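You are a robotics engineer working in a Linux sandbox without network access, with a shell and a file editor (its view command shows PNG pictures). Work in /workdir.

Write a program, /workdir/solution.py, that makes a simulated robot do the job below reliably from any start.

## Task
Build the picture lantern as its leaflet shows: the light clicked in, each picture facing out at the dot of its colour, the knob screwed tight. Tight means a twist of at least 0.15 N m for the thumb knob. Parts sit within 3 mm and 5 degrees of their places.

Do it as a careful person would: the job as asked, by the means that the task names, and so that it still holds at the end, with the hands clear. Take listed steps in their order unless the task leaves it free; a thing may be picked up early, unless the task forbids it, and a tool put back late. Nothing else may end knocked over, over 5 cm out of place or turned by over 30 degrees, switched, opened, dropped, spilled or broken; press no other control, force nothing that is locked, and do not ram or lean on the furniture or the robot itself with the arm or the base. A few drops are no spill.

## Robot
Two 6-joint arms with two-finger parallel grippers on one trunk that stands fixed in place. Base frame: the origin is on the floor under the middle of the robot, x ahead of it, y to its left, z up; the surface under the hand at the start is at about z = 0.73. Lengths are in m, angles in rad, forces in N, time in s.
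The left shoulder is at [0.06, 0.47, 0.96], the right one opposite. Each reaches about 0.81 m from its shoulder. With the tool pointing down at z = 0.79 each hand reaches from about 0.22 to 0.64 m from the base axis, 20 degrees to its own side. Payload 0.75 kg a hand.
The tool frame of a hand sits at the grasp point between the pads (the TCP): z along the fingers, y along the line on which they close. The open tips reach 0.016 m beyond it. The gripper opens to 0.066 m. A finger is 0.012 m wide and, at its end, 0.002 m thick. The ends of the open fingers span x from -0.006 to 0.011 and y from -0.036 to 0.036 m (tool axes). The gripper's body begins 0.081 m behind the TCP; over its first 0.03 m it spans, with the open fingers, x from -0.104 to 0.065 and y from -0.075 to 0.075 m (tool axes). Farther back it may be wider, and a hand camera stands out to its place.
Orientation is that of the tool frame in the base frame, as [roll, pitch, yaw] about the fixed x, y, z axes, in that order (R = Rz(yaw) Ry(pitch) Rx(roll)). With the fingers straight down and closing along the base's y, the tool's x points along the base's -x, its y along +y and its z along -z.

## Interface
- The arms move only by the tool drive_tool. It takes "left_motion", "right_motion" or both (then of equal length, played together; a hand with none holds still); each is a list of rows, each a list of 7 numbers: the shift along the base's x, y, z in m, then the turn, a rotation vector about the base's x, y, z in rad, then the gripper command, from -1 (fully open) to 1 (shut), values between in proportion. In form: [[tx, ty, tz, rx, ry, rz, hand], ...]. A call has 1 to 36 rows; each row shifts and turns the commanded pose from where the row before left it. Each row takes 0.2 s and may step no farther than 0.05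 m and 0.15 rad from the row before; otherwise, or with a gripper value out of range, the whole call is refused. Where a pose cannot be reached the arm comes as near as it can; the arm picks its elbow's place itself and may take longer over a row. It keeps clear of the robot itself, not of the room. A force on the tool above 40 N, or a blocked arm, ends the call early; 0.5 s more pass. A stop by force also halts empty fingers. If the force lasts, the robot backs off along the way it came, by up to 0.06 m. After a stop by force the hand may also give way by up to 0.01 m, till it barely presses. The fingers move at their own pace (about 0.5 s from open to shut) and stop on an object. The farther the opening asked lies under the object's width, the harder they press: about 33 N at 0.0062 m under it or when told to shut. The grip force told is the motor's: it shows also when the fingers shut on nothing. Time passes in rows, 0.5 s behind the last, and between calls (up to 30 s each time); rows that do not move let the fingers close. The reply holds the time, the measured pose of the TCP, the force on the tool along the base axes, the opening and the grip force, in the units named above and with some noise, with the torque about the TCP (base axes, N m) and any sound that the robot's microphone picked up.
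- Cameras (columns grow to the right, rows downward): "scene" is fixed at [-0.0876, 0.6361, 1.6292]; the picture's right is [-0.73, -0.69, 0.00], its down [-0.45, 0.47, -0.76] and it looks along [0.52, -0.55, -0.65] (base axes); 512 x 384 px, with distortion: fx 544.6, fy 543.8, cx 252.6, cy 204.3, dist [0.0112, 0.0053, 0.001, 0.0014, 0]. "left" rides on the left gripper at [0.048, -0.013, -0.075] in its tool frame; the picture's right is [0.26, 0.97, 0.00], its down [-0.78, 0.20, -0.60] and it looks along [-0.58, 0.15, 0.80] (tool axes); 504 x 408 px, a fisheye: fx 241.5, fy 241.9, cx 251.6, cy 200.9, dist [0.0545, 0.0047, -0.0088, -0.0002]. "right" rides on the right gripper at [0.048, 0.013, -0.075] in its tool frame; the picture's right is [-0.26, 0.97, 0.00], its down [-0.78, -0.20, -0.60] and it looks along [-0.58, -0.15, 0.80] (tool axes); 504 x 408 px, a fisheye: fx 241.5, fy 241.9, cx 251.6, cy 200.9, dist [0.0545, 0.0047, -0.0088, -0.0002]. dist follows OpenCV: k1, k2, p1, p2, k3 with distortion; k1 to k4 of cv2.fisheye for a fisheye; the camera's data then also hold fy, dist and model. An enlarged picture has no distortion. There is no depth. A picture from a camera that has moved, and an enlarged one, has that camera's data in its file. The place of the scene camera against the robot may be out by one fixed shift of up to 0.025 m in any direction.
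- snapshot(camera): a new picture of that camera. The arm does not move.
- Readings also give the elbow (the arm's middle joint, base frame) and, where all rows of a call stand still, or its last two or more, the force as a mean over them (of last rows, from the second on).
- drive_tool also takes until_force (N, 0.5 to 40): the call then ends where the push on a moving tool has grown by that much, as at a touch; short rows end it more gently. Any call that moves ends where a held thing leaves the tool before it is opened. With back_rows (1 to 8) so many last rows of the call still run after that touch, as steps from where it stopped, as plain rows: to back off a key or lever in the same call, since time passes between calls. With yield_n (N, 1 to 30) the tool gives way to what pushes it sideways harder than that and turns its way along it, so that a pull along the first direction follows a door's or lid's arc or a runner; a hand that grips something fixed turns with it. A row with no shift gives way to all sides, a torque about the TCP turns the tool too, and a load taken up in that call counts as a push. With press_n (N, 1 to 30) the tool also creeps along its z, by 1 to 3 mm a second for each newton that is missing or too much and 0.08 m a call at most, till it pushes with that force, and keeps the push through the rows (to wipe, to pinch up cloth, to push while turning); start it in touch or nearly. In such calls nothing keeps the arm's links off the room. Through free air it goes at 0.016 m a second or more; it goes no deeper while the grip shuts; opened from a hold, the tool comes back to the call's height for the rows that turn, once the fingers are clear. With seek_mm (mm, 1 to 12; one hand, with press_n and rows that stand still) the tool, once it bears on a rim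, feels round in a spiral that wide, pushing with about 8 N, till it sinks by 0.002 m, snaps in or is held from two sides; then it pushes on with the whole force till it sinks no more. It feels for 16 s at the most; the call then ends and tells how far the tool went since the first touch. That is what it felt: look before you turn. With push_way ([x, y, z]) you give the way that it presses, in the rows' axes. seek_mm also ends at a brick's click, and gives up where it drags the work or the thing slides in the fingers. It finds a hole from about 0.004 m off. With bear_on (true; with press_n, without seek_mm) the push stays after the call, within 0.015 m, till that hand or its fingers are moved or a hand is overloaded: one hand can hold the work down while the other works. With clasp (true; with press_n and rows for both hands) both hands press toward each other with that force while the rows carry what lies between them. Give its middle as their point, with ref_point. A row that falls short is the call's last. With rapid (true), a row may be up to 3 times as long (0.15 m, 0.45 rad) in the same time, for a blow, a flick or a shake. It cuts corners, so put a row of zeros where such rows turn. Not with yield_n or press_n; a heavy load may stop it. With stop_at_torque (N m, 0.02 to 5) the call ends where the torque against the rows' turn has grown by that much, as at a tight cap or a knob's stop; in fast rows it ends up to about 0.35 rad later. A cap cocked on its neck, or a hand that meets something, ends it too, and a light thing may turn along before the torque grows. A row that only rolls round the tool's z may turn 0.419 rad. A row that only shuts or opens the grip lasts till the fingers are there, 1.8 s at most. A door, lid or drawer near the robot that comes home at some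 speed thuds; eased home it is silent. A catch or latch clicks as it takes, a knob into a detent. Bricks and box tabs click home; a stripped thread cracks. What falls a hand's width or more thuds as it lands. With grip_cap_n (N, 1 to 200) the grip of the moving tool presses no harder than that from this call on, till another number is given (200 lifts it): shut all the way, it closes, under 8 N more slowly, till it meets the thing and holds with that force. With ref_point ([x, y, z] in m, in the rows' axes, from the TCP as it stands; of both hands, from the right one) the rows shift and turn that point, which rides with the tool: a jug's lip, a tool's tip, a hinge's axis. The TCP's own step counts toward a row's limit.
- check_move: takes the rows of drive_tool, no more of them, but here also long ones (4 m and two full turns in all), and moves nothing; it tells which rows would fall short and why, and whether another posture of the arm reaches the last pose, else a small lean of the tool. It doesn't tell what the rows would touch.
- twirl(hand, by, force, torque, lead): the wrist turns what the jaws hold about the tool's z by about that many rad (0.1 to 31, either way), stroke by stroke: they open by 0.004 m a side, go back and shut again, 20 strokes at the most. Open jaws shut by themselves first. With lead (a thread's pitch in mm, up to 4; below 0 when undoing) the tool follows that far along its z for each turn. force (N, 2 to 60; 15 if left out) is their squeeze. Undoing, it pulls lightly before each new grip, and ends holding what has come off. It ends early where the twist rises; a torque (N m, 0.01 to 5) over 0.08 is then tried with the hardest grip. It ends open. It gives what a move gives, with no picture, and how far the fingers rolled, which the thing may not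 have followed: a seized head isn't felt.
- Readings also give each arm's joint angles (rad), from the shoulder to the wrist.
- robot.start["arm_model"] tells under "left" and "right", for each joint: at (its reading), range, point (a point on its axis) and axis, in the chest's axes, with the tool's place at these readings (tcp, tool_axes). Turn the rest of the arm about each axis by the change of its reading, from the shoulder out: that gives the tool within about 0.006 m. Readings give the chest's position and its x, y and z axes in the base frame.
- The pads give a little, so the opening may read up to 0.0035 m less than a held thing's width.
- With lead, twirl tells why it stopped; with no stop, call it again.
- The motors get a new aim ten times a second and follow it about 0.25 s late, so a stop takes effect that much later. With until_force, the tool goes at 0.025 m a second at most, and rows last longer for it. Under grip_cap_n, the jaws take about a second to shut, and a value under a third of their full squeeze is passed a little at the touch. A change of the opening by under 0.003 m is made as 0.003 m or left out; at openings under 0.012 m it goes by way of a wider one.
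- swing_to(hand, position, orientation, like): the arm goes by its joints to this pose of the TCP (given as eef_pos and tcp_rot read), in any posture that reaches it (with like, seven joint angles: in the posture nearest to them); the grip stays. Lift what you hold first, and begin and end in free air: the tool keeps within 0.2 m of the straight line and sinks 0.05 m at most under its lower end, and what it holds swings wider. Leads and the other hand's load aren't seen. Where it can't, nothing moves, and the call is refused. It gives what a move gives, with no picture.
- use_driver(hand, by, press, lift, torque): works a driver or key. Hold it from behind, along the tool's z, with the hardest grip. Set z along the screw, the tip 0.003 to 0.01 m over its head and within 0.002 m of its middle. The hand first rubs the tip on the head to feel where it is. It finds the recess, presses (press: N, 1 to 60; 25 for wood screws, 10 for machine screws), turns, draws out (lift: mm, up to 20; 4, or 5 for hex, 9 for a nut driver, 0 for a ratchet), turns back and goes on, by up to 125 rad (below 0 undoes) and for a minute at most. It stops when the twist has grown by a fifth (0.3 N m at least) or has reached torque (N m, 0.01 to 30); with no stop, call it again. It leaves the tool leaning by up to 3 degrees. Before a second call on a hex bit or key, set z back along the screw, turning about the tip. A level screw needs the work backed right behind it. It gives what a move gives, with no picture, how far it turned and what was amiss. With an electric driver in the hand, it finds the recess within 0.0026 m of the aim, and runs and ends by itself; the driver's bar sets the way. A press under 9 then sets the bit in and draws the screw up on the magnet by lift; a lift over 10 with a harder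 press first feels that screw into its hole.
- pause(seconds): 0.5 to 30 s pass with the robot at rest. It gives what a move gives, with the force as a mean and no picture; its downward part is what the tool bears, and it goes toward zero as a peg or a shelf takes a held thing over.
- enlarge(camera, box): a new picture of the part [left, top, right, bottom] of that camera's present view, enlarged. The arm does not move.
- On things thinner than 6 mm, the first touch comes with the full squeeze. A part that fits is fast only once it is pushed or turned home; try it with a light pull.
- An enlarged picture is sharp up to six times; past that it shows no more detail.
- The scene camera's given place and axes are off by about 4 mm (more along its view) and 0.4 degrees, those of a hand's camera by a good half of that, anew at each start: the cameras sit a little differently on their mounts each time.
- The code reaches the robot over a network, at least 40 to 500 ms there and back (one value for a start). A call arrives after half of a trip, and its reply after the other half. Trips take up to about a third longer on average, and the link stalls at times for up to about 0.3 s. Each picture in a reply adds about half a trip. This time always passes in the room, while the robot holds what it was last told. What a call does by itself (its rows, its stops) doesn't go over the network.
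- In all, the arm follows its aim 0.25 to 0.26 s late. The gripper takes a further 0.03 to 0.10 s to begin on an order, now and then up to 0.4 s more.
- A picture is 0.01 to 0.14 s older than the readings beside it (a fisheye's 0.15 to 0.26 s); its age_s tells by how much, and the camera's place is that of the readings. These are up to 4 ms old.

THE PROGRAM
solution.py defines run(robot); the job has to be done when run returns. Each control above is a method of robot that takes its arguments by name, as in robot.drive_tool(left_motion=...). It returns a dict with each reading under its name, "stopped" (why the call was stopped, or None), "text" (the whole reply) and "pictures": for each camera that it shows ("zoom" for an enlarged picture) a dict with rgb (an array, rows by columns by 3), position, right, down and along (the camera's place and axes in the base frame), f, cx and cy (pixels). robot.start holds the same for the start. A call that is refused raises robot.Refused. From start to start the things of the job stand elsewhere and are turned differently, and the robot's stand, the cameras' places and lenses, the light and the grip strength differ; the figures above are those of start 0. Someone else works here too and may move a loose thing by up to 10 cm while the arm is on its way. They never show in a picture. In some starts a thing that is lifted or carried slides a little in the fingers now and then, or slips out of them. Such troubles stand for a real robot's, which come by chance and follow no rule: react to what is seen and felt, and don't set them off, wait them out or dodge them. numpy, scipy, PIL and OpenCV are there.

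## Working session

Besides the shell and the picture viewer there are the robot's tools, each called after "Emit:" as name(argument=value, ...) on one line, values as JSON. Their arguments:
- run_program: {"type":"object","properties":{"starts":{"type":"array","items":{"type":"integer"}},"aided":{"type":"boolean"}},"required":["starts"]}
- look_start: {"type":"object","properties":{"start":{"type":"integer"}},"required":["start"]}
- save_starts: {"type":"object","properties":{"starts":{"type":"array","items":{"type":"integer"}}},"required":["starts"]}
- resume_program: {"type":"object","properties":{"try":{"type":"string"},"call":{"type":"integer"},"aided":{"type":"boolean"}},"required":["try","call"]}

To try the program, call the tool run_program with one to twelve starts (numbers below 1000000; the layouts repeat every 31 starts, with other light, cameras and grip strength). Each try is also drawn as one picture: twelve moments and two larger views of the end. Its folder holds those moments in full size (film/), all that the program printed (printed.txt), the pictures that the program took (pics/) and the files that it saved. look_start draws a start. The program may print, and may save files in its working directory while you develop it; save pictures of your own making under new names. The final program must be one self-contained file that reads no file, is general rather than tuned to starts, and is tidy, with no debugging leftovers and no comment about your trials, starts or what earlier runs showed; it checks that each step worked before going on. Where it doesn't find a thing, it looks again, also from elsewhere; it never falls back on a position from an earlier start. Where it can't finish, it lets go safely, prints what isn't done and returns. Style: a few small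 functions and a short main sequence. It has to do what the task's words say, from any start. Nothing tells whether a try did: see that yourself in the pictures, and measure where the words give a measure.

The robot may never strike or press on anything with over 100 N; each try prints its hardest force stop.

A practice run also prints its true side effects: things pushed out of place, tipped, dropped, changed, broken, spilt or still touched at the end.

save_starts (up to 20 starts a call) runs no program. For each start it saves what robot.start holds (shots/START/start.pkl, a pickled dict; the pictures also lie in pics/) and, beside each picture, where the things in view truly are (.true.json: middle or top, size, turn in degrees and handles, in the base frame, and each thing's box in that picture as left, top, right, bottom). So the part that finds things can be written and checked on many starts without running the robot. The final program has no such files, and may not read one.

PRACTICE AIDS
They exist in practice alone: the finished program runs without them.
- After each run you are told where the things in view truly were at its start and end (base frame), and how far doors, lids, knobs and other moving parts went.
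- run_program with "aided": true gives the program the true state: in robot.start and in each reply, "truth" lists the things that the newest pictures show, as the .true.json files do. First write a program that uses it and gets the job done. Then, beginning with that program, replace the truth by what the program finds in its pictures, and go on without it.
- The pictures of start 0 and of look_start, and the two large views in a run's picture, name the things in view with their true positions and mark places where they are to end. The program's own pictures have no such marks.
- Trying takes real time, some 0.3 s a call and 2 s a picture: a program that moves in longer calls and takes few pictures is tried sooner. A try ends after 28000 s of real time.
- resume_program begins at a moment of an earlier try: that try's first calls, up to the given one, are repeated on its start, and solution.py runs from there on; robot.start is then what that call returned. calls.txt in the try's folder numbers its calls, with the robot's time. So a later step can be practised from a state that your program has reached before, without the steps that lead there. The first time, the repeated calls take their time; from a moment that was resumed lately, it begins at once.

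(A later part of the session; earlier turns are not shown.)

```bash
cd /workdir; ls; ls runs | tail -30; wc -l src/*.py; cat src/i_steps.py src/j_main.py
```

```text
dev
pics
runs
shots
solution.py
src
start0
tmp
tools
046_start44
047_start44
048_start35
048_start37
048_start38
048_start40
048_start41
048_start43
048_start45
048_start47
048_start62
048_start63
048_start64
048_start75
049_start75
050_start63
051_start66
051_start93
052_start65
052_start67
052_start69
052_start70
052_start71
052_start73
052_start74
052_start77
052_start78
052_start79
052_start80
052_start81
   69 src/a_geom.py
   83 src/b_shape.py
  114 src/b_shape2.py
  191 src/c_view.py
  249 src/d_arm.py
  108 src/e_kinds.py
  240 src/f_bench.py
  169 src/g_skills.py
  263 src/h_seat.py
  174 src/h_zknob.py
  140 src/i_steps.py
   70 src/j_main.py
 1870 total


# ---------------------------------------------------------------- the steps of the job

RACK_NEAR = np.array([0.51, 0.34])


def survey_base(bench):
    """Find the rack and the base, and calibrate both arms."""
    bench.things = []
    for arm in bench.arms:
        bench.travel(arm, pose([0.34, 0.5 * arm.shoulder[1], 0.95], pointing(0, -0.1)))
        fit_mount(arm)
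    bench.rack, bench.base = bench.find(["kit", "base"])
    if not calibrate(bench, bench.base):
        raise Failure("the views of the base don't agree")


def survey_parts(bench):
    """Find all other parts, and tell the panels apart by their colours."""
    rack = bench.rack
    bench.things = [bench.base, rack] + [Thing(kind, T, rack) for kind, T in IN_RACK]
    rack.kind, rack.shape = "rack", SHAPES["rack"]
    views, panels = survey_rack(bench), bench.all("panel")
    face = np.array(list(itertools.product([2], range(-32, 33, 4), range(16, 82, 4)))) * MM
    bench.panels = dict(zip(colour_names([shade(views, carry(panel.pose, face), bench.things) for panel in panels]), panels))
    *_, tray = bench.find(["roof", "plate", "light", "globe", "knob", "tray"], [(0.57, -0.33, 0.75), (0.38, -0.14, 0.75)])
    with contextlib.suppress(Failure):
        bench.inspect(tray)
    tray.pose = resting("tray", tray.middle, 0, 0, bearing(tray.pose[:3, 0]))
    bench.rack_home = rack.pose


def survey_rack(bench):
    """Find the rack's pose anew, and what still stands in it. Returns the pictures."""
    rack = bench.rack
    parts = [thing for thing in bench.things if thing.carrier is rack]
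    kit = Thing("kit", rack.pose, shape=functools.reduce(lambda shape, part: shape.add(part.shape, part.local), parts, Shape().add(rack.shape)))
    things, bench.things = bench.things, [thing for thing in bench.things if thing not in (rack, *parts)] + [kit]
    try:
        views = bench.inspect(kit)
    finally:
        rack.pose, bench.things = likest("rack", kit.pose, rack.pose), things
    log("rack parts", [round(quality(views, part, things), 2) for part in parts])  # DEV
    for part in parts:
        if quality(views, part, things) < 0.25:
            part.attach(None)
    return views


def fetch_base(bench):
    """Slide the base to where both arms reach it from above, clearing the way first."""
    base = bench.base
    bench.inspect(base)
    start = base.pose[:3, 3]
    corner, end = np.array([min(start[0], 0.38), *start[1:]]), np.array([*WORKPLACE[:2], start[2]])
    bench.reserved = np.r_[np.linspace(start, corner, 4), [end]]
    for thing in [thing for thing in bench.things if thing.kind in ("globe", "knob", "light")]:
        distances = norm((thing.middle - bench.reserved)[:, :2], axis=1)
        if distances.min() < 0.14 or distances[-1] < 0.17:
            bench.inspect(thing)
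            set_aside(bench, thing)
    haul(bench, base, base, [pose(point, base.pose[:3, :3]) for point in bench.reserved[1:]])
    bench.reserved = [WORKPLACE]
    bench.inspect(base)


def fit_light(bench):
    """Seat the light and press on it, harder and harder, till it clicks in."""
    light, = bench.all("light")
    arm, place = fetch(bench, light, seat_pose("light"), 30)
    seat(bench, arm, place, 0.009)
    top = carry(light.pose, 0.033 * Z)
    poke(bench, arm, top)
    with contextlib.suppress(Failure):
        for force in range(4, 30, 3):
            arm.press(top, force)
            log("press", force, (carry(arm.pose, [0.002, 0, 0.016]) - top) * 1e3, clicked(arm))  # DEV
            if clicked(arm):
                break
    slack = 0.005 if clicked(arm) else 0.002
    arm.slide(raised(arm.pose, 0.04), learn=False)
    arm.open(0.066)
    confirm(bench, arm, light, place, slack)


def clicked(arm):
    return "snap" in arm.reply["text"] or "click" in arm.reply["text"]


def fit_part(bench, kind, side=0, most_lean=180):
    """Seat the next part of this kind; one that has left the rack comes first."""
    part = min((part for part in bench.all(kind) if part.carrier is not bench.base), key=lambda part: part.carrier is bench.rack)
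    seat(bench, *fetch(bench, part, seat_pose(kind, side), most_lean), 0.0025)


def pull_rack(bench):
    """Slide the rack, by a post, to where the far panels can be gripped from above."""
    rack = bench.rack
    if norm(rack.pose[:2, 3] - RACK_NEAR) > 0.02:
        haul(bench, rack, [post for post in bench.all("post") if post.carrier is rack][-2], [pose([*RACK_NEAR, rack.pose[2, 3]], rack.pose[:3, :3])])
        survey_rack(bench)


def return_rack(bench):
    """Slide the rack back, by the last panel."""
    rack = bench.rack
    goal = nudged(bench.rack_home, np.r_[0.02 * unit(rack.middle - bench.rack_home[:3, 3]) * [1, 1, 0], 0, 0, 0])
    for last in [thing for thing in bench.things if thing.carrier is rack][:1]:
        haul(bench, rack, last, [pose([*goal[:2, 3], rack.pose[2, 3]], rack.pose[:3, :3])])
        survey_rack(bench)
    if norm((rack.pose - bench.rack_home)[:2, 3]) > 0.04:
        raise Failure("the rack isn't back in its place")


def fit_panel(bench, colours):
    """Slide in the farthest of these panels that is left, its picture facing the dot of its colour."""
    colour = max((colour for colour in colours if bench.panels[colour].carrier is not bench.base),
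                 key=lambda colour: (bench.panels[colour].carrier is not bench.rack, bench.panels[colour].middle[0]))
    panel = bench.panels[colour]
    if not any(arm.held for arm in bench.arms):
        views = bench.inspect(bench.base)
        dots = [carry(bench.base.pose @ turned(side * np.pi / 2 * Z), circle(4, 26, (63, 0)) * MM) for side in range(4)]
        bench.dots = colour_names([shade(views, dot, bench.things) for dot in dots])
        log("dots", bench.dots, [shade(views, dot, bench.things) for dot in dots])  # DEV
    arm, place = fetch(bench, panel, seat_pose("panel", bench.dots.index(colour)), 40)
    seat(bench, arm, place, 0.0025)


def fit_knob(bench):
    """Set the knob on the stud and screw it tight."""
    (knob,), (roof,) = bench.all("knob"), bench.all("roof")
    if roof.carrier is not bench.base and knob.carrier is roof:
        reseat(bench, knob, roof)
    if knob.carrier is not roof:
        start_knob(bench, knob, roof)
    attend(bench, knob, roof)
    if not any(stroke(bench, knob, roof) and tighten(bench, knob, roof) for _ in range(16)):
        raise Failure("the knob doesn't get tight")
    straighten(bench, knob, roof)


# ---------------------------------------------------------------- the job

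def lift_hands(bench):
    """Lift both hands clear, and forget a part that has left the fingers."""
    for arm in bench.arms:
        with contextlib.suppress(Failure):
            if arm.held and not holds(arm, arm.held.kind):
                arm.held.attach(None)
                arm.held = None
            if not arm.held:
                arm.open(min(arm.width + 0.012, 0.066))
            arm.slide(raised(arm.pose, np.clip(0.97 - arm.pose[2, 3], 0, 0.12)), learn=False)


def insist(bench, step):
    """Do a step; after a mishap, clear up, look at the rack again and try anew. Tells whether it worked."""
    for attempt in range(5):
        bench.margin = 0.004 if attempt < 2 else 0
        try:
            if attempt and bench.panels and not any(arm.held for arm in bench.arms) and any(part.carrier is bench.rack for part in bench.things):
                survey_rack(bench)
            step(bench)
            return True
        except Exception as trouble:
            print("trouble:", trouble)
            log("RETRY", repr(trouble), "" if isinstance(trouble, Failure) else __import__("traceback").format_exc())  # DEV
            lift_hands(bench)
    return False


def withdraw(bench):
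    """Lay down whatever is still held, and take both hands away."""
    for arm in bench.arms:
        with contextlib.suppress(Failure):
            if thing := arm.held:
                spot = free_spots(bench, thing)[0]
                put(bench, arm, nudged(thing.pose, np.r_[(spot - thing.middle)[:2], TABLE - thing.corners[:, 2].min(), 0, 0, 0]))
            arm.open(0.066)
            bench.travel(arm, arm.home)


STEPS = [
    ("finding the base", survey_base),
    ("finding the parts", survey_parts),
    ("base", fetch_base),
    ("light", fit_light),
    ("globe", functools.partial(fit_part, kind="globe", most_lean=30)),
    ("drawing the rack near", pull_rack),
    *[(f"post {side + 1}", functools.partial(fit_part, kind="post", side=side)) for side in range(4)],
    *[(f"panel {number}", functools.partial(fit_panel, colours=("purple", "green"))) for number in (1, 2)],
    ("panel 3", functools.partial(fit_panel, colours=("orange", "blue"))),
    ("putting the rack back", return_rack),
    ("panel 4", functools.partial(fit_panel, colours=("orange", "blue"))),
    ("ceiling plate", functools.partial(fit_part, kind="plate")),
    ("roof", functools.partial(fit_part, kind="roof")),
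    ("knob", fit_knob),
]


def run(robot):
    bench, undone = Bench(robot), []
    for index, (name, step) in enumerate(STEPS):
        if not insist(bench, step):
            undone += [name] if step is return_rack else [later for later, _ in STEPS[index:]]
            if step is not return_rack:
                break
    withdraw(bench)
    print("not done: " + ", ".join(undone) if undone else "the lantern is built")
```

```bash
cd /workdir; grep -n -i "dots" runs/052_start71/log.txt | head -20; cat runs/052_start71/ck.txt
```

```text
226:467 731s dots ('blue', 'orange', 'green', 'purple') [array([0., 0., 0.]), array([0.28, 0.42, 0.24], dtype=float32), array([-0.39,  0.37,  0.23], dtype=float32), array([ 0.3 , -0.5 , -0.32], dtype=float32)]
278:537 819s dots ('purple', 'orange', 'green', 'blue') [array([0., 0., 0.]), array([0.32, 0.42, 0.2 ], dtype=float32), array([-0.38,  0.36,  0.23], dtype=float32), array([0., 0., 0.])]
335:612 909s dots ('purple', 'orange', 'green', 'blue') [array([0., 0., 0.]), array([0.34, 0.43, 0.15], dtype=float32), array([-0.48,  0.46, -0.12], dtype=float32), array([0., 0., 0.])]
cal 63 130.2
find 97 199.6
base 173 343.1
click 229 417.1
globe 279 475.9
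drag 300 517.9
post0 339 571.7
post1 379 622.8
post2 419 669.1
post3 460 717.3
panel0 530 805.2
panel1 605 895.3
```

```bash
cd /workdir; cat src/e_kinds.py src/f_bench.py
```

```text
# ---------------------------------------------------------------- what is known of the parts

TABLE, BOARD = 0.73, 0.017
WORKPLACE = np.array([0.285, 0.025, TABLE])
STAND = Thing("stand", shape=box((-200, -700, 600), (177, 700, 842)))
TOP = Thing("table", shape=box((190, -900, 600), (900, 900, 730)))
LEAFLET = Thing("leaflet", shape=Shape(20).solid(square((100, 400), 730, (800, 0)), square((40, 400), 1010, (860, 0))))
POST_ROW = -70
IN_RACK = ([("post", pose(np.array([POST_ROW, y, 5]) * MM)) for y in (-90, -30, 30, 90)]
           + [("panel", pose(np.array([x, y, 5]) * MM, rot(np.pi * Z))) for x in (0, 72.5) for y in (-60, 60)])
SHAPES["kit"] = functools.reduce(lambda kit, part: kit.add(SHAPES[part[0]], part[1]), IN_RACK, Shape().add(SHAPES["rack"]))

# how many turns about z look alike; the tilts it may rest in; where it is gripped, its width there, the greatest lean of the grip
Kind = collections.namedtuple("Kind", "turns tilts point width lean", defaults=(None,) * 3)
KINDS = {
    "kit": Kind(1, (0,)), "rack": Kind(2, (0,)), "tray": Kind(2, (0,)),
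    "base": Kind(4, (0,), (48.7, 0, 21.5), 52.6, 50), "post": Kind(4, (0, 25, 90), (0, 0, 68), 18, 120),
    "panel": Kind(2, (0,), (0, 0, 58), 3, 40), "plate": Kind(4, (0, 10), (0, 0, 17), 24, 50),
    "roof": Kind(4, (0, 10), (0, 0, 30.5), 32, 50), "light": Kind(360, (0, 90, 180), (0, 0, 19.5), 44, 180),
    "globe": Kind(360, (0, 40, 90, 180), (0, 0, 21), 39, 180), "knob": Kind(360, (0, 45, 90, 180), (0, 0, 7.5), 27, 180),
}

# size of a patch (mm), and its least and greatest redness, yellowness and brightness
PAINTS = {
    "base": (130, (0.15, 0.26, -0.4), (0.7, 0.9, 1)), "tray": (200, (0.08, 0.13, -0.6), (0.3, 0.4, 0.4)),
    "kit": (150, (-9, -0.25, -1.5), (-0.35, 0.25, 0.1)), "post": (25, (-9, -0.25, -1.5), (-0.35, 0.25, 0.1)),
    "plate": (100, (-0.1, -0.1, 0.2), (0.14, 0.28, 1)), "roof": (100, (-9, -0.25, -0.3), (-0.25, 0.25, 1)),
    "light": (44, (-0.3, -0.3, -9), (0.3, 0.3, -0.45)), "globe": (38, (-0.1, -0.05, 0.1), (0.14, 0.3, 1)),
    "knob": (26, (-0.1, 0.42, -2), (0.8, 9, 1)),
}
HUES = {"orange": (0.6, 0.8), "green": (-0.65, 0.75), "purple": (0.5, -0.85), "blue": (-0.75, -0.65)}


def alike(kind, T, most=360):
    """All poses that look like this one."""
    count = min(KINDS[kind].turns, most)
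    turns = np.tile(np.eye(4), (count, 1, 1))
    turns[:, :3, :3] = spin(Z, np.arange(count) * 2 * np.pi / count)
    return T @ turns


def likest(kind, T, reference):
    poses = alike(kind, T)
    return poses[np.einsum("nij,ij->n", poses[:, :3, :3], reference[:3, :3]).argmax()]


def resting(kind, spot, angle, heading, spun=0.0, level=TABLE):
    """The pose of a thing with its middle over a spot, tipped by an angle toward a heading."""
    shape, R = SHAPES[kind], rot(heading * Z) @ rot(angle * Y) @ rot((spun - heading * (angle < 1)) * Z)
    return pose([*(spot[:2] - (R @ shape.middle)[:2]), level - (shape.corners @ R[2]).min()], R)


def attitudes(kind, spot):
    """The poses in which a thing may be found at a spot."""
    turns, poses = KINDS[kind].turns, []
    for angle in KINDS[kind].tilts:
        headings = [0] if angle % 180 == 0 else range(0, 360, 90 if angle < 20 else 10 if kind == "post" else 24)
        spins = range(0, 360 // turns, 9) if angle < 20 else [0]
        poses += [resting(kind, spot, *np.radians([angle, heading, spun])) for heading in headings for spun in spins]
    return poses


def tints(view, points):
    """Redness, yellowness and brightness where these points show."""
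    r, g, b = np.moveaxis(np.log((view.sample(view.project(points)) + 4) / view.arm.grey), -1, 0)
    return np.stack([r - g, g - b, g], -1)


def painted(view, kind, points):
    shades = tints(view, points)
    return ((shades > PAINTS[kind][1]) & (shades < PAINTS[kind][2])).all(-1)


def spots(view, kind, others):
    """Places on the table where the picture has a patch of this kind's colour and size."""
    step, height = 0.004, TABLE + SHAPES[kind].middle[2] + BOARD / 2
    grid = np.stack(np.meshgrid(np.arange(0.2, 0.65 + SHAPES[kind].radius, step), np.arange(-0.62, 0.62, step), [height]), -1)[:, :, 0]
    mask = painted(view, kind, grid) & (norm(grid - view.pose[:3, 3], axis=2) < 0.5)
    mask[mask] = view.shows(grid[mask], others)
    size = round(PAINTS[kind][0] * MM / step)
    inner, outer = (cv2.blur(mask.astype(np.float32), (n, n)) for n in (size, 2 * size))
    score, found = inner - 0.8 * outer, []
    while len(found) < 3 and score.max() > 0.07:
        found.append(grid.reshape(-1, 3)[score.argmax()])
        score[norm(grid - found[-1], axis=2) < PAINTS[kind][0] * MM] = 0
    return found


def paint_share(view, thing, others):
    """How much of the thing shows its kind's colour."""
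    points = outline(view, thing, others)[0]
    if len(points) < 10:
        return 0.0
    return painted(view, thing.kind, carry(thing.pose, 0.8 * points + 0.2 * thing.shape.middle)[None]).mean()


def shade(views, points, others):
    """The usual tint of these points where they show; grey if they never do."""
    found = np.concatenate([tints(view, points[None])[0, view.shows(points, others)] for view in views])
    return np.median(found, 0) if len(found) else np.zeros(3)


def colour_names(shades):
    """The four colours, matched to four measured tints."""
    hues = unit(np.array(shades)[:, :2])
    return max(itertools.permutations(HUES), key=lambda names: sum(hue @ HUES[name] for hue, name in zip(hues, names)))


# ---------------------------------------------------------------- the bench: finding things and getting about

def plausible(trial, others):
    """Whether what was fitted lies on the table, not under it, and isn't a thing that is known already."""
    twins = [other for other in others if other.kind == trial.kind and norm(other.middle - trial.middle) < 0.02]
    return not twins and trial.corners[:, 2].min() > TABLE - 0.03


def coloured(view, trial, others):
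    """Whether what was fitted has its kind's colour."""
    return trial.kind == "kit" or paint_share(view, trial, others) > (0.3 if trial.kind == "post" else 0.05)


class Bench:
    """The two arms and all things that have been found."""

    def __init__(self, robot):
        self.arms = self.left, self.right = Arm(robot, "left"), Arm(robot, "right")
        self.things, self.panels, self.reserved, self.mismatch = [], {}, [WORKPLACE], np.eye(4)
        self.base = self.rack = self.rack_home = self.dots = self.worker = None
        self.margin = 0.004

    def all(self, kind):
        return [thing for thing in self.things if thing.kind == kind]

    def partner(self, arm):
        return self.right if arm is self.left else self.left

    def nearer(self, point):
        """The free arm that is nearest to a point."""
        return min(self.arms, key=lambda arm: (arm.held is not None, norm(point - arm.shoulder)))

    def obstacles(self, *but):
        return [thing for thing in self.things if thing not in but] + [STAND, TOP]

    def rested(self, kind, T):
        """The pose, lifted till the thing doesn't reach into the table or the tray, which has a pocket for the light."""
        corners, floor = carry(T, SHAPES[kind].corners), TABLE
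        for tray in self.all("tray") if kind not in ("light", "tray") else ():
            floor = TABLE + BOARD * (np.abs(carry(inv(tray.pose), corners)[:, :2]) < SHAPES["tray"].corners[0, :2] - 0.008).all(1)
        return raised(T, max(0, np.max(floor - corners[:, 2])))

    def gaps(self, arm, T, obstacles):
        bodies = [(arm.hand.shape, T)] + ([(arm.held.shape, T @ arm.held.local)] if arm.held else [])
        return np.array([min(thing.gap(*body) for body in bodies) for thing in obstacles])

    def route(self, arm, goal):
        """Joint angles of the corners of the lowest way to the goal: straight up, across with room to spare, and straight down."""
        obstacles = self.obstacles(arm.held) + [LEAFLET, self.partner(arm).hand]
        near = [np.minimum(0.02, self.gaps(arm, T, obstacles) - 0.004) for T in (arm.pose, goal)]

        def free(corners, need):
            return all((self.gaps(arm, arm.forward(q), obstacles) >= need).all() for q in (*corners, *sweep(corners, 0.025)))

        for room, home, height in itertools.product((0.035, 0.02, np.minimum(*near)), ([], [arm.home]), (0, 0.86, 0.92, 0.98, 1.04, 1.1)):
            first, last = (raised(T, max(0, height - T[2, 3])) for T in (arm.pose, goal))
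            corners = [arm.q] + [arm.inverse(T).clip(LOWEST, HIGHEST) for T in (first, *home, last, goal)]
            if free(corners[1:-1], room) and free(corners[:2], near[0]) and free(corners[-2:], near[1]):
                log("route", np.max(room), len(home), height) if np.max(room) < 0.03 else 0  # DEV
                return corners

    def drive(self, arm, goal):
        """Go round everything to the goal; tells whether there was a way."""
        corners = self.gaps(arm, goal, [self.partner(arm).hand])[0] > 0.02 and self.route(arm, goal)
        if not corners:
            return False
        path = sweep(corners)
        try:
            if len(path) > 9:
                arm.follow(path[:-3])
                path = path[-3:]
            arm.follow(path)
        except OutOfReach:
            return False
        note_travel(arm, goal)  # DEV
        return True

    def travel(self, arm, goal):
        """Go to the goal; while there is no way, the hands go home in turn to make room."""
        for mover in (self.partner(arm), arm, self.partner(arm)):
            if self.drive(arm, goal):
                return
            log("MAKE WAY", mover.name, "for", arm.name) if mover is arm else 0  # DEV
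            self.drive(mover, mover.home)
        if not self.drive(arm, goal):
            raise Failure("there is no free way for the " + arm.name + " hand")

    def viewpoints(self, arm, target, distances, headings=(0, 0.5, -0.5, 1, -1), leans=(0.3, 0.1, 0.5, 0.7), rolls=(0,)):
        """Poses from which the hand camera has a clear view of the target."""
        ahead, others = bearing(target - arm.shoulder), self.obstacles(arm.held) + [LEAFLET]
        for distance, heading, lean, roll in itertools.product(distances, headings, leans, rolls):
            T = arm.facing(target, distance, ahead + heading, lean, roll)
            if arm.ease(T) > 0.08 and self.gaps(arm, T, others).min() > 0.04:
                yield T

    @staticmethod
    def clearest(arm, poses, points, others):
        """The first of the poses from which about the fewest of these points are hidden."""
        def hidden(T):
            return round(6 * np.any([other.hides((T @ arm.mount)[:3, 3], points) for other in (STAND, *others)], 0).mean())

        return sorted(poses, key=hidden)[:1]

    def spot(self, arm, view, kind):
        """The thing of this kind in a wide picture, checked in an enlarged one."""
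        for place in spots(view, kind, self.things):
            reach = SHAPES[kind].radius
            close = arm.picture(place + circle(1.2 * reach / MM + 20, 0) * MM)
            guesses = [self.rested(kind, T @ pose(-POST_ROW * MM * X * (kind == "kit"))) for T in attitudes(kind, place)]
            trials = locate([close], Thing(kind), guesses, 0.02 + 0.45 * reach, others=self.things, keep=6, level=kind == "kit")
            for trial in trials:
                note_fit("spot", [close], [trial], self.things, exposure(close, trial, self.things), paint_share(view, trial, self.things), trial is trials[0])  # DEV
                clear = trial.quality > 0.7 + 0.003 / reach and exposure(close, trial, self.things) > 0.6
                if clear and plausible(trial, self.things) and coloured(view, trial, self.things) and trial.corners[:, 2].min() < 0.78:
                    return trial

    def find(self, kinds, first=()):
        """Look over the table, from more and more places, till one thing of each kind is found."""
        found = {}
        targets = [(x, y, 0.75) for x, y in ((0.57, 0.28), (0.57, 0.03), (0.57, -0.33), (0.38, -0.14), (0.36, 0.2), (0.36, -0.4))]
        for heading, target in itertools.product((0, 0.7, -0.7), np.array([*first, *targets])):
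            arm = self.nearer(target)
            towards = heading - 0.6 * bearing(target - arm.shoulder)
            for T in itertools.islice(self.viewpoints(arm, target, (0.33, 0.4), (towards, heading, 0)), 1):
                arm.open(0.066)
                self.travel(arm, T)
                view = arm.picture()
                for kind in kinds:
                    if kind not in found and (thing := self.spot(arm, view, kind)):
                        found[kind] = thing
                        self.things.append(thing)
            if len(found) == len(kinds):
                return [found[kind] for kind in kinds]
        raise Failure("can't find the " + ", ".join(kind for kind in kinds if kind not in found))

    def views(self, thing):
        """Pictures of a thing from two sides, in which it shows well."""
        arm, middle, views = self.nearer(thing.middle), thing.middle, []
        others = [other for other in self.things if thing not in (other, other.carrier)]
        distances = 0.17 + thing.shape.radius * 1.3 + np.array([0, 0.06, 0.12])
        arm.open(0.066)
        for side, leans in ((1, (0.6, 0.4, 0.2)), (-1, (0.3, 0.5, 0.1, 0.7))):
            poses = self.viewpoints(arm, middle, distances, side * np.array([0.7, 0.4, 1.1, 0.1]), leans)
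            for T in self.clearest(arm, itertools.islice(poses, 16), carry(thing.pose, thing.shape.points[::9]), others):
                self.travel(arm, T)
                views.append(arm.picture(middle + circle(thing.shape.radius / MM + 22, 0) * MM))
        return views

    def likeliest(self, thing, views, others):
        """The best fit among all the ways in which a thing may lie, if there is any. The views are set to agree with it."""
        guesses = [self.rested(thing.kind, T) for T in (thing.pose, *attitudes(thing.kind, thing.middle))]
        told, fits = [view.pose for view in views], []
        for _, group in itertools.groupby(guesses, lambda T: tilt(T).round(2)):
            for trial in locate(views[:1], thing, list(group), 0.025, (0.02, 0.2), others):
                triangulate(views, trial, others)
                sunk = (self.rested(thing.kind, trial.pose) - trial.pose)[2, 3]
                fits.append((merit(views, trial, others) * (1 - 25 * max(0, sunk - 0.003)), trial, [view.pose for view in views]))
                for view, T in zip(views, told):
                    view.pose = T
        _, best, poses = max(fits, key=lambda found: found[0], default=(0, None, told))
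        self.fits = [(round(m, 2), round(tilt(t.pose) / DEG), round(t.quality, 2)) for m, t, _ in sorted(fits, key=lambda f: -f[0])]  # DEV
        for view, T in zip(views, poses):
            view.pose = T
        return best

    def inspect(self, thing):
        """Learn a thing's place and attitude; look for it if it is gone. Returns the pictures."""
        others = [other for other in self.things if other is not thing]
        for _ in range(3):
            views = self.views(thing)
            if best := views and self.likeliest(thing, views, others):
                note_fit("inspect", views, [best], others)  # DEV
                clear = best.quality > (0.55 if thing.kind == "kit" else 0.67) and plausible(best, others)
                if clear and (thing.kind != "post" or any(coloured(view, best, others) for view in views)):
                    thing.pose = self.rested(thing.kind, likest(thing.kind, best.pose, thing.pose))
                    return views
            if thing.kind not in PAINTS:
                break
            self.things.remove(thing)
            try:
                found, = self.find([thing.kind], [thing.middle * [1, 1, 0] + 0.75 * Z])
                thing.carrier, thing.pose = None, likest(thing.kind, found.pose, thing.pose)
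                self.things.remove(found)
            finally:
                self.things.append(thing)
        raise Failure("can't make out how the " + thing.kind + " lies")


def fit_mount(arm):
    """Find where the camera truly sits on the hand, from the pads at two openings."""
    shifts = []
    for opening in (0.04, 0.066):
        arm.open(opening)
        pads = pad_shape(arm.width)
        view = arm.picture(carry(arm.pose, pads.corners * [1, 1, 0.6]))
        tool, view.blockers = view.pose @ inv(arm.mount), []
        trials = [Thing("pads", tool @ pose(np.array(shift) * 0.002), shape=pads) for shift in itertools.product((1, -1), repeat=3)]
        for trial in trials:
            fit([view], [trial], {trial: (0.004, 0.002)}, (24, 12, 6, 3))
        best = max(trials, key=lambda trial: trial.quality)
        shifts.append((inv(best.pose) @ tool)[:3, 3] * (best.quality > 0.5))
        note_fit("pads", [view], [best], (), shifts[-1] * 1e3)  # DEV
    arm.mount = pose(np.mean(shifts, 0)) @ arm.mount


def spread_out(arm, poses, count):
    """Those of the poses that differ most in their joint angles, in an order for a short trip."""
    angles, chosen = arm.inverse(np.array(poses)) * [1, 1.5, 1.5, 1, 1, 0.6], [0]
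    while len(chosen) < min(count, len(poses)):
        chosen.append(norm(angles[:, None] - angles[chosen], axis=2).min(1).argmax())
    return [poses[i] for i in sorted(chosen, key=lambda i: angles[i, 5])]


def calibrate(bench, base):
    """Learn the errors of both arms' joints from views of the base."""
    sights = []
    for arm in bench.arms:
        poses = list(bench.viewpoints(arm, base.middle, (0.28, 0.38), leans=(0.45, 0.2, 0.75), rolls=(0, 1.3, -1.3)))
        for T in spread_out(arm, poses, 7):
            bench.travel(arm, T)
            view = arm.picture(base.middle + circle(130, 0) * MM)
            guesses = [base.pose @ turned(angle * Z) for angle in (0, 0.07, -0.07, 0.14, -0.14)]
            sights += [(view, inv(view.pose) @ trial.pose) for trial in locate([view], base, guesses, 0.045)[:1] if trial.quality > 0.75]

    def misfit(x):
        place = nudged(level, x[20:])
        bench.left.errors, bench.right.errors = x[:10], x[10:20]
        misses = [between(place, view.arm.register(view).pose @ seen) / np.repeat([0.001, 0.004], 2 * [3]) for view, seen in sights]
        return np.r_[np.concatenate(misses), x / np.r_[np.tile(np.repeat([0.012, 0.04, 0.02], (3, 3, 4)), 2), 1, 1, 5e-4, 1e-3, 1e-3, 1]]

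    level = resting("base", base.middle, 0, 0, bearing(base.pose[:3, 0]))
    solution = least_squares(misfit, np.zeros(26), x_scale=0.01, loss="soft_l1").x
    misses = misfit(solution)[:-26].reshape(-1, 6)
    log("calibration", len(sights), solution * 1e3, misses.std(0))  # DEV
    base.pose = nudged(level, solution[20:])
    for arm in bench.arms:
        arm.renew()
    return all(sum(view.arm is arm and np.abs(miss).max() < 3 for (view, _), miss in zip(sights, misses)) > 4 for arm in bench.arms)
```

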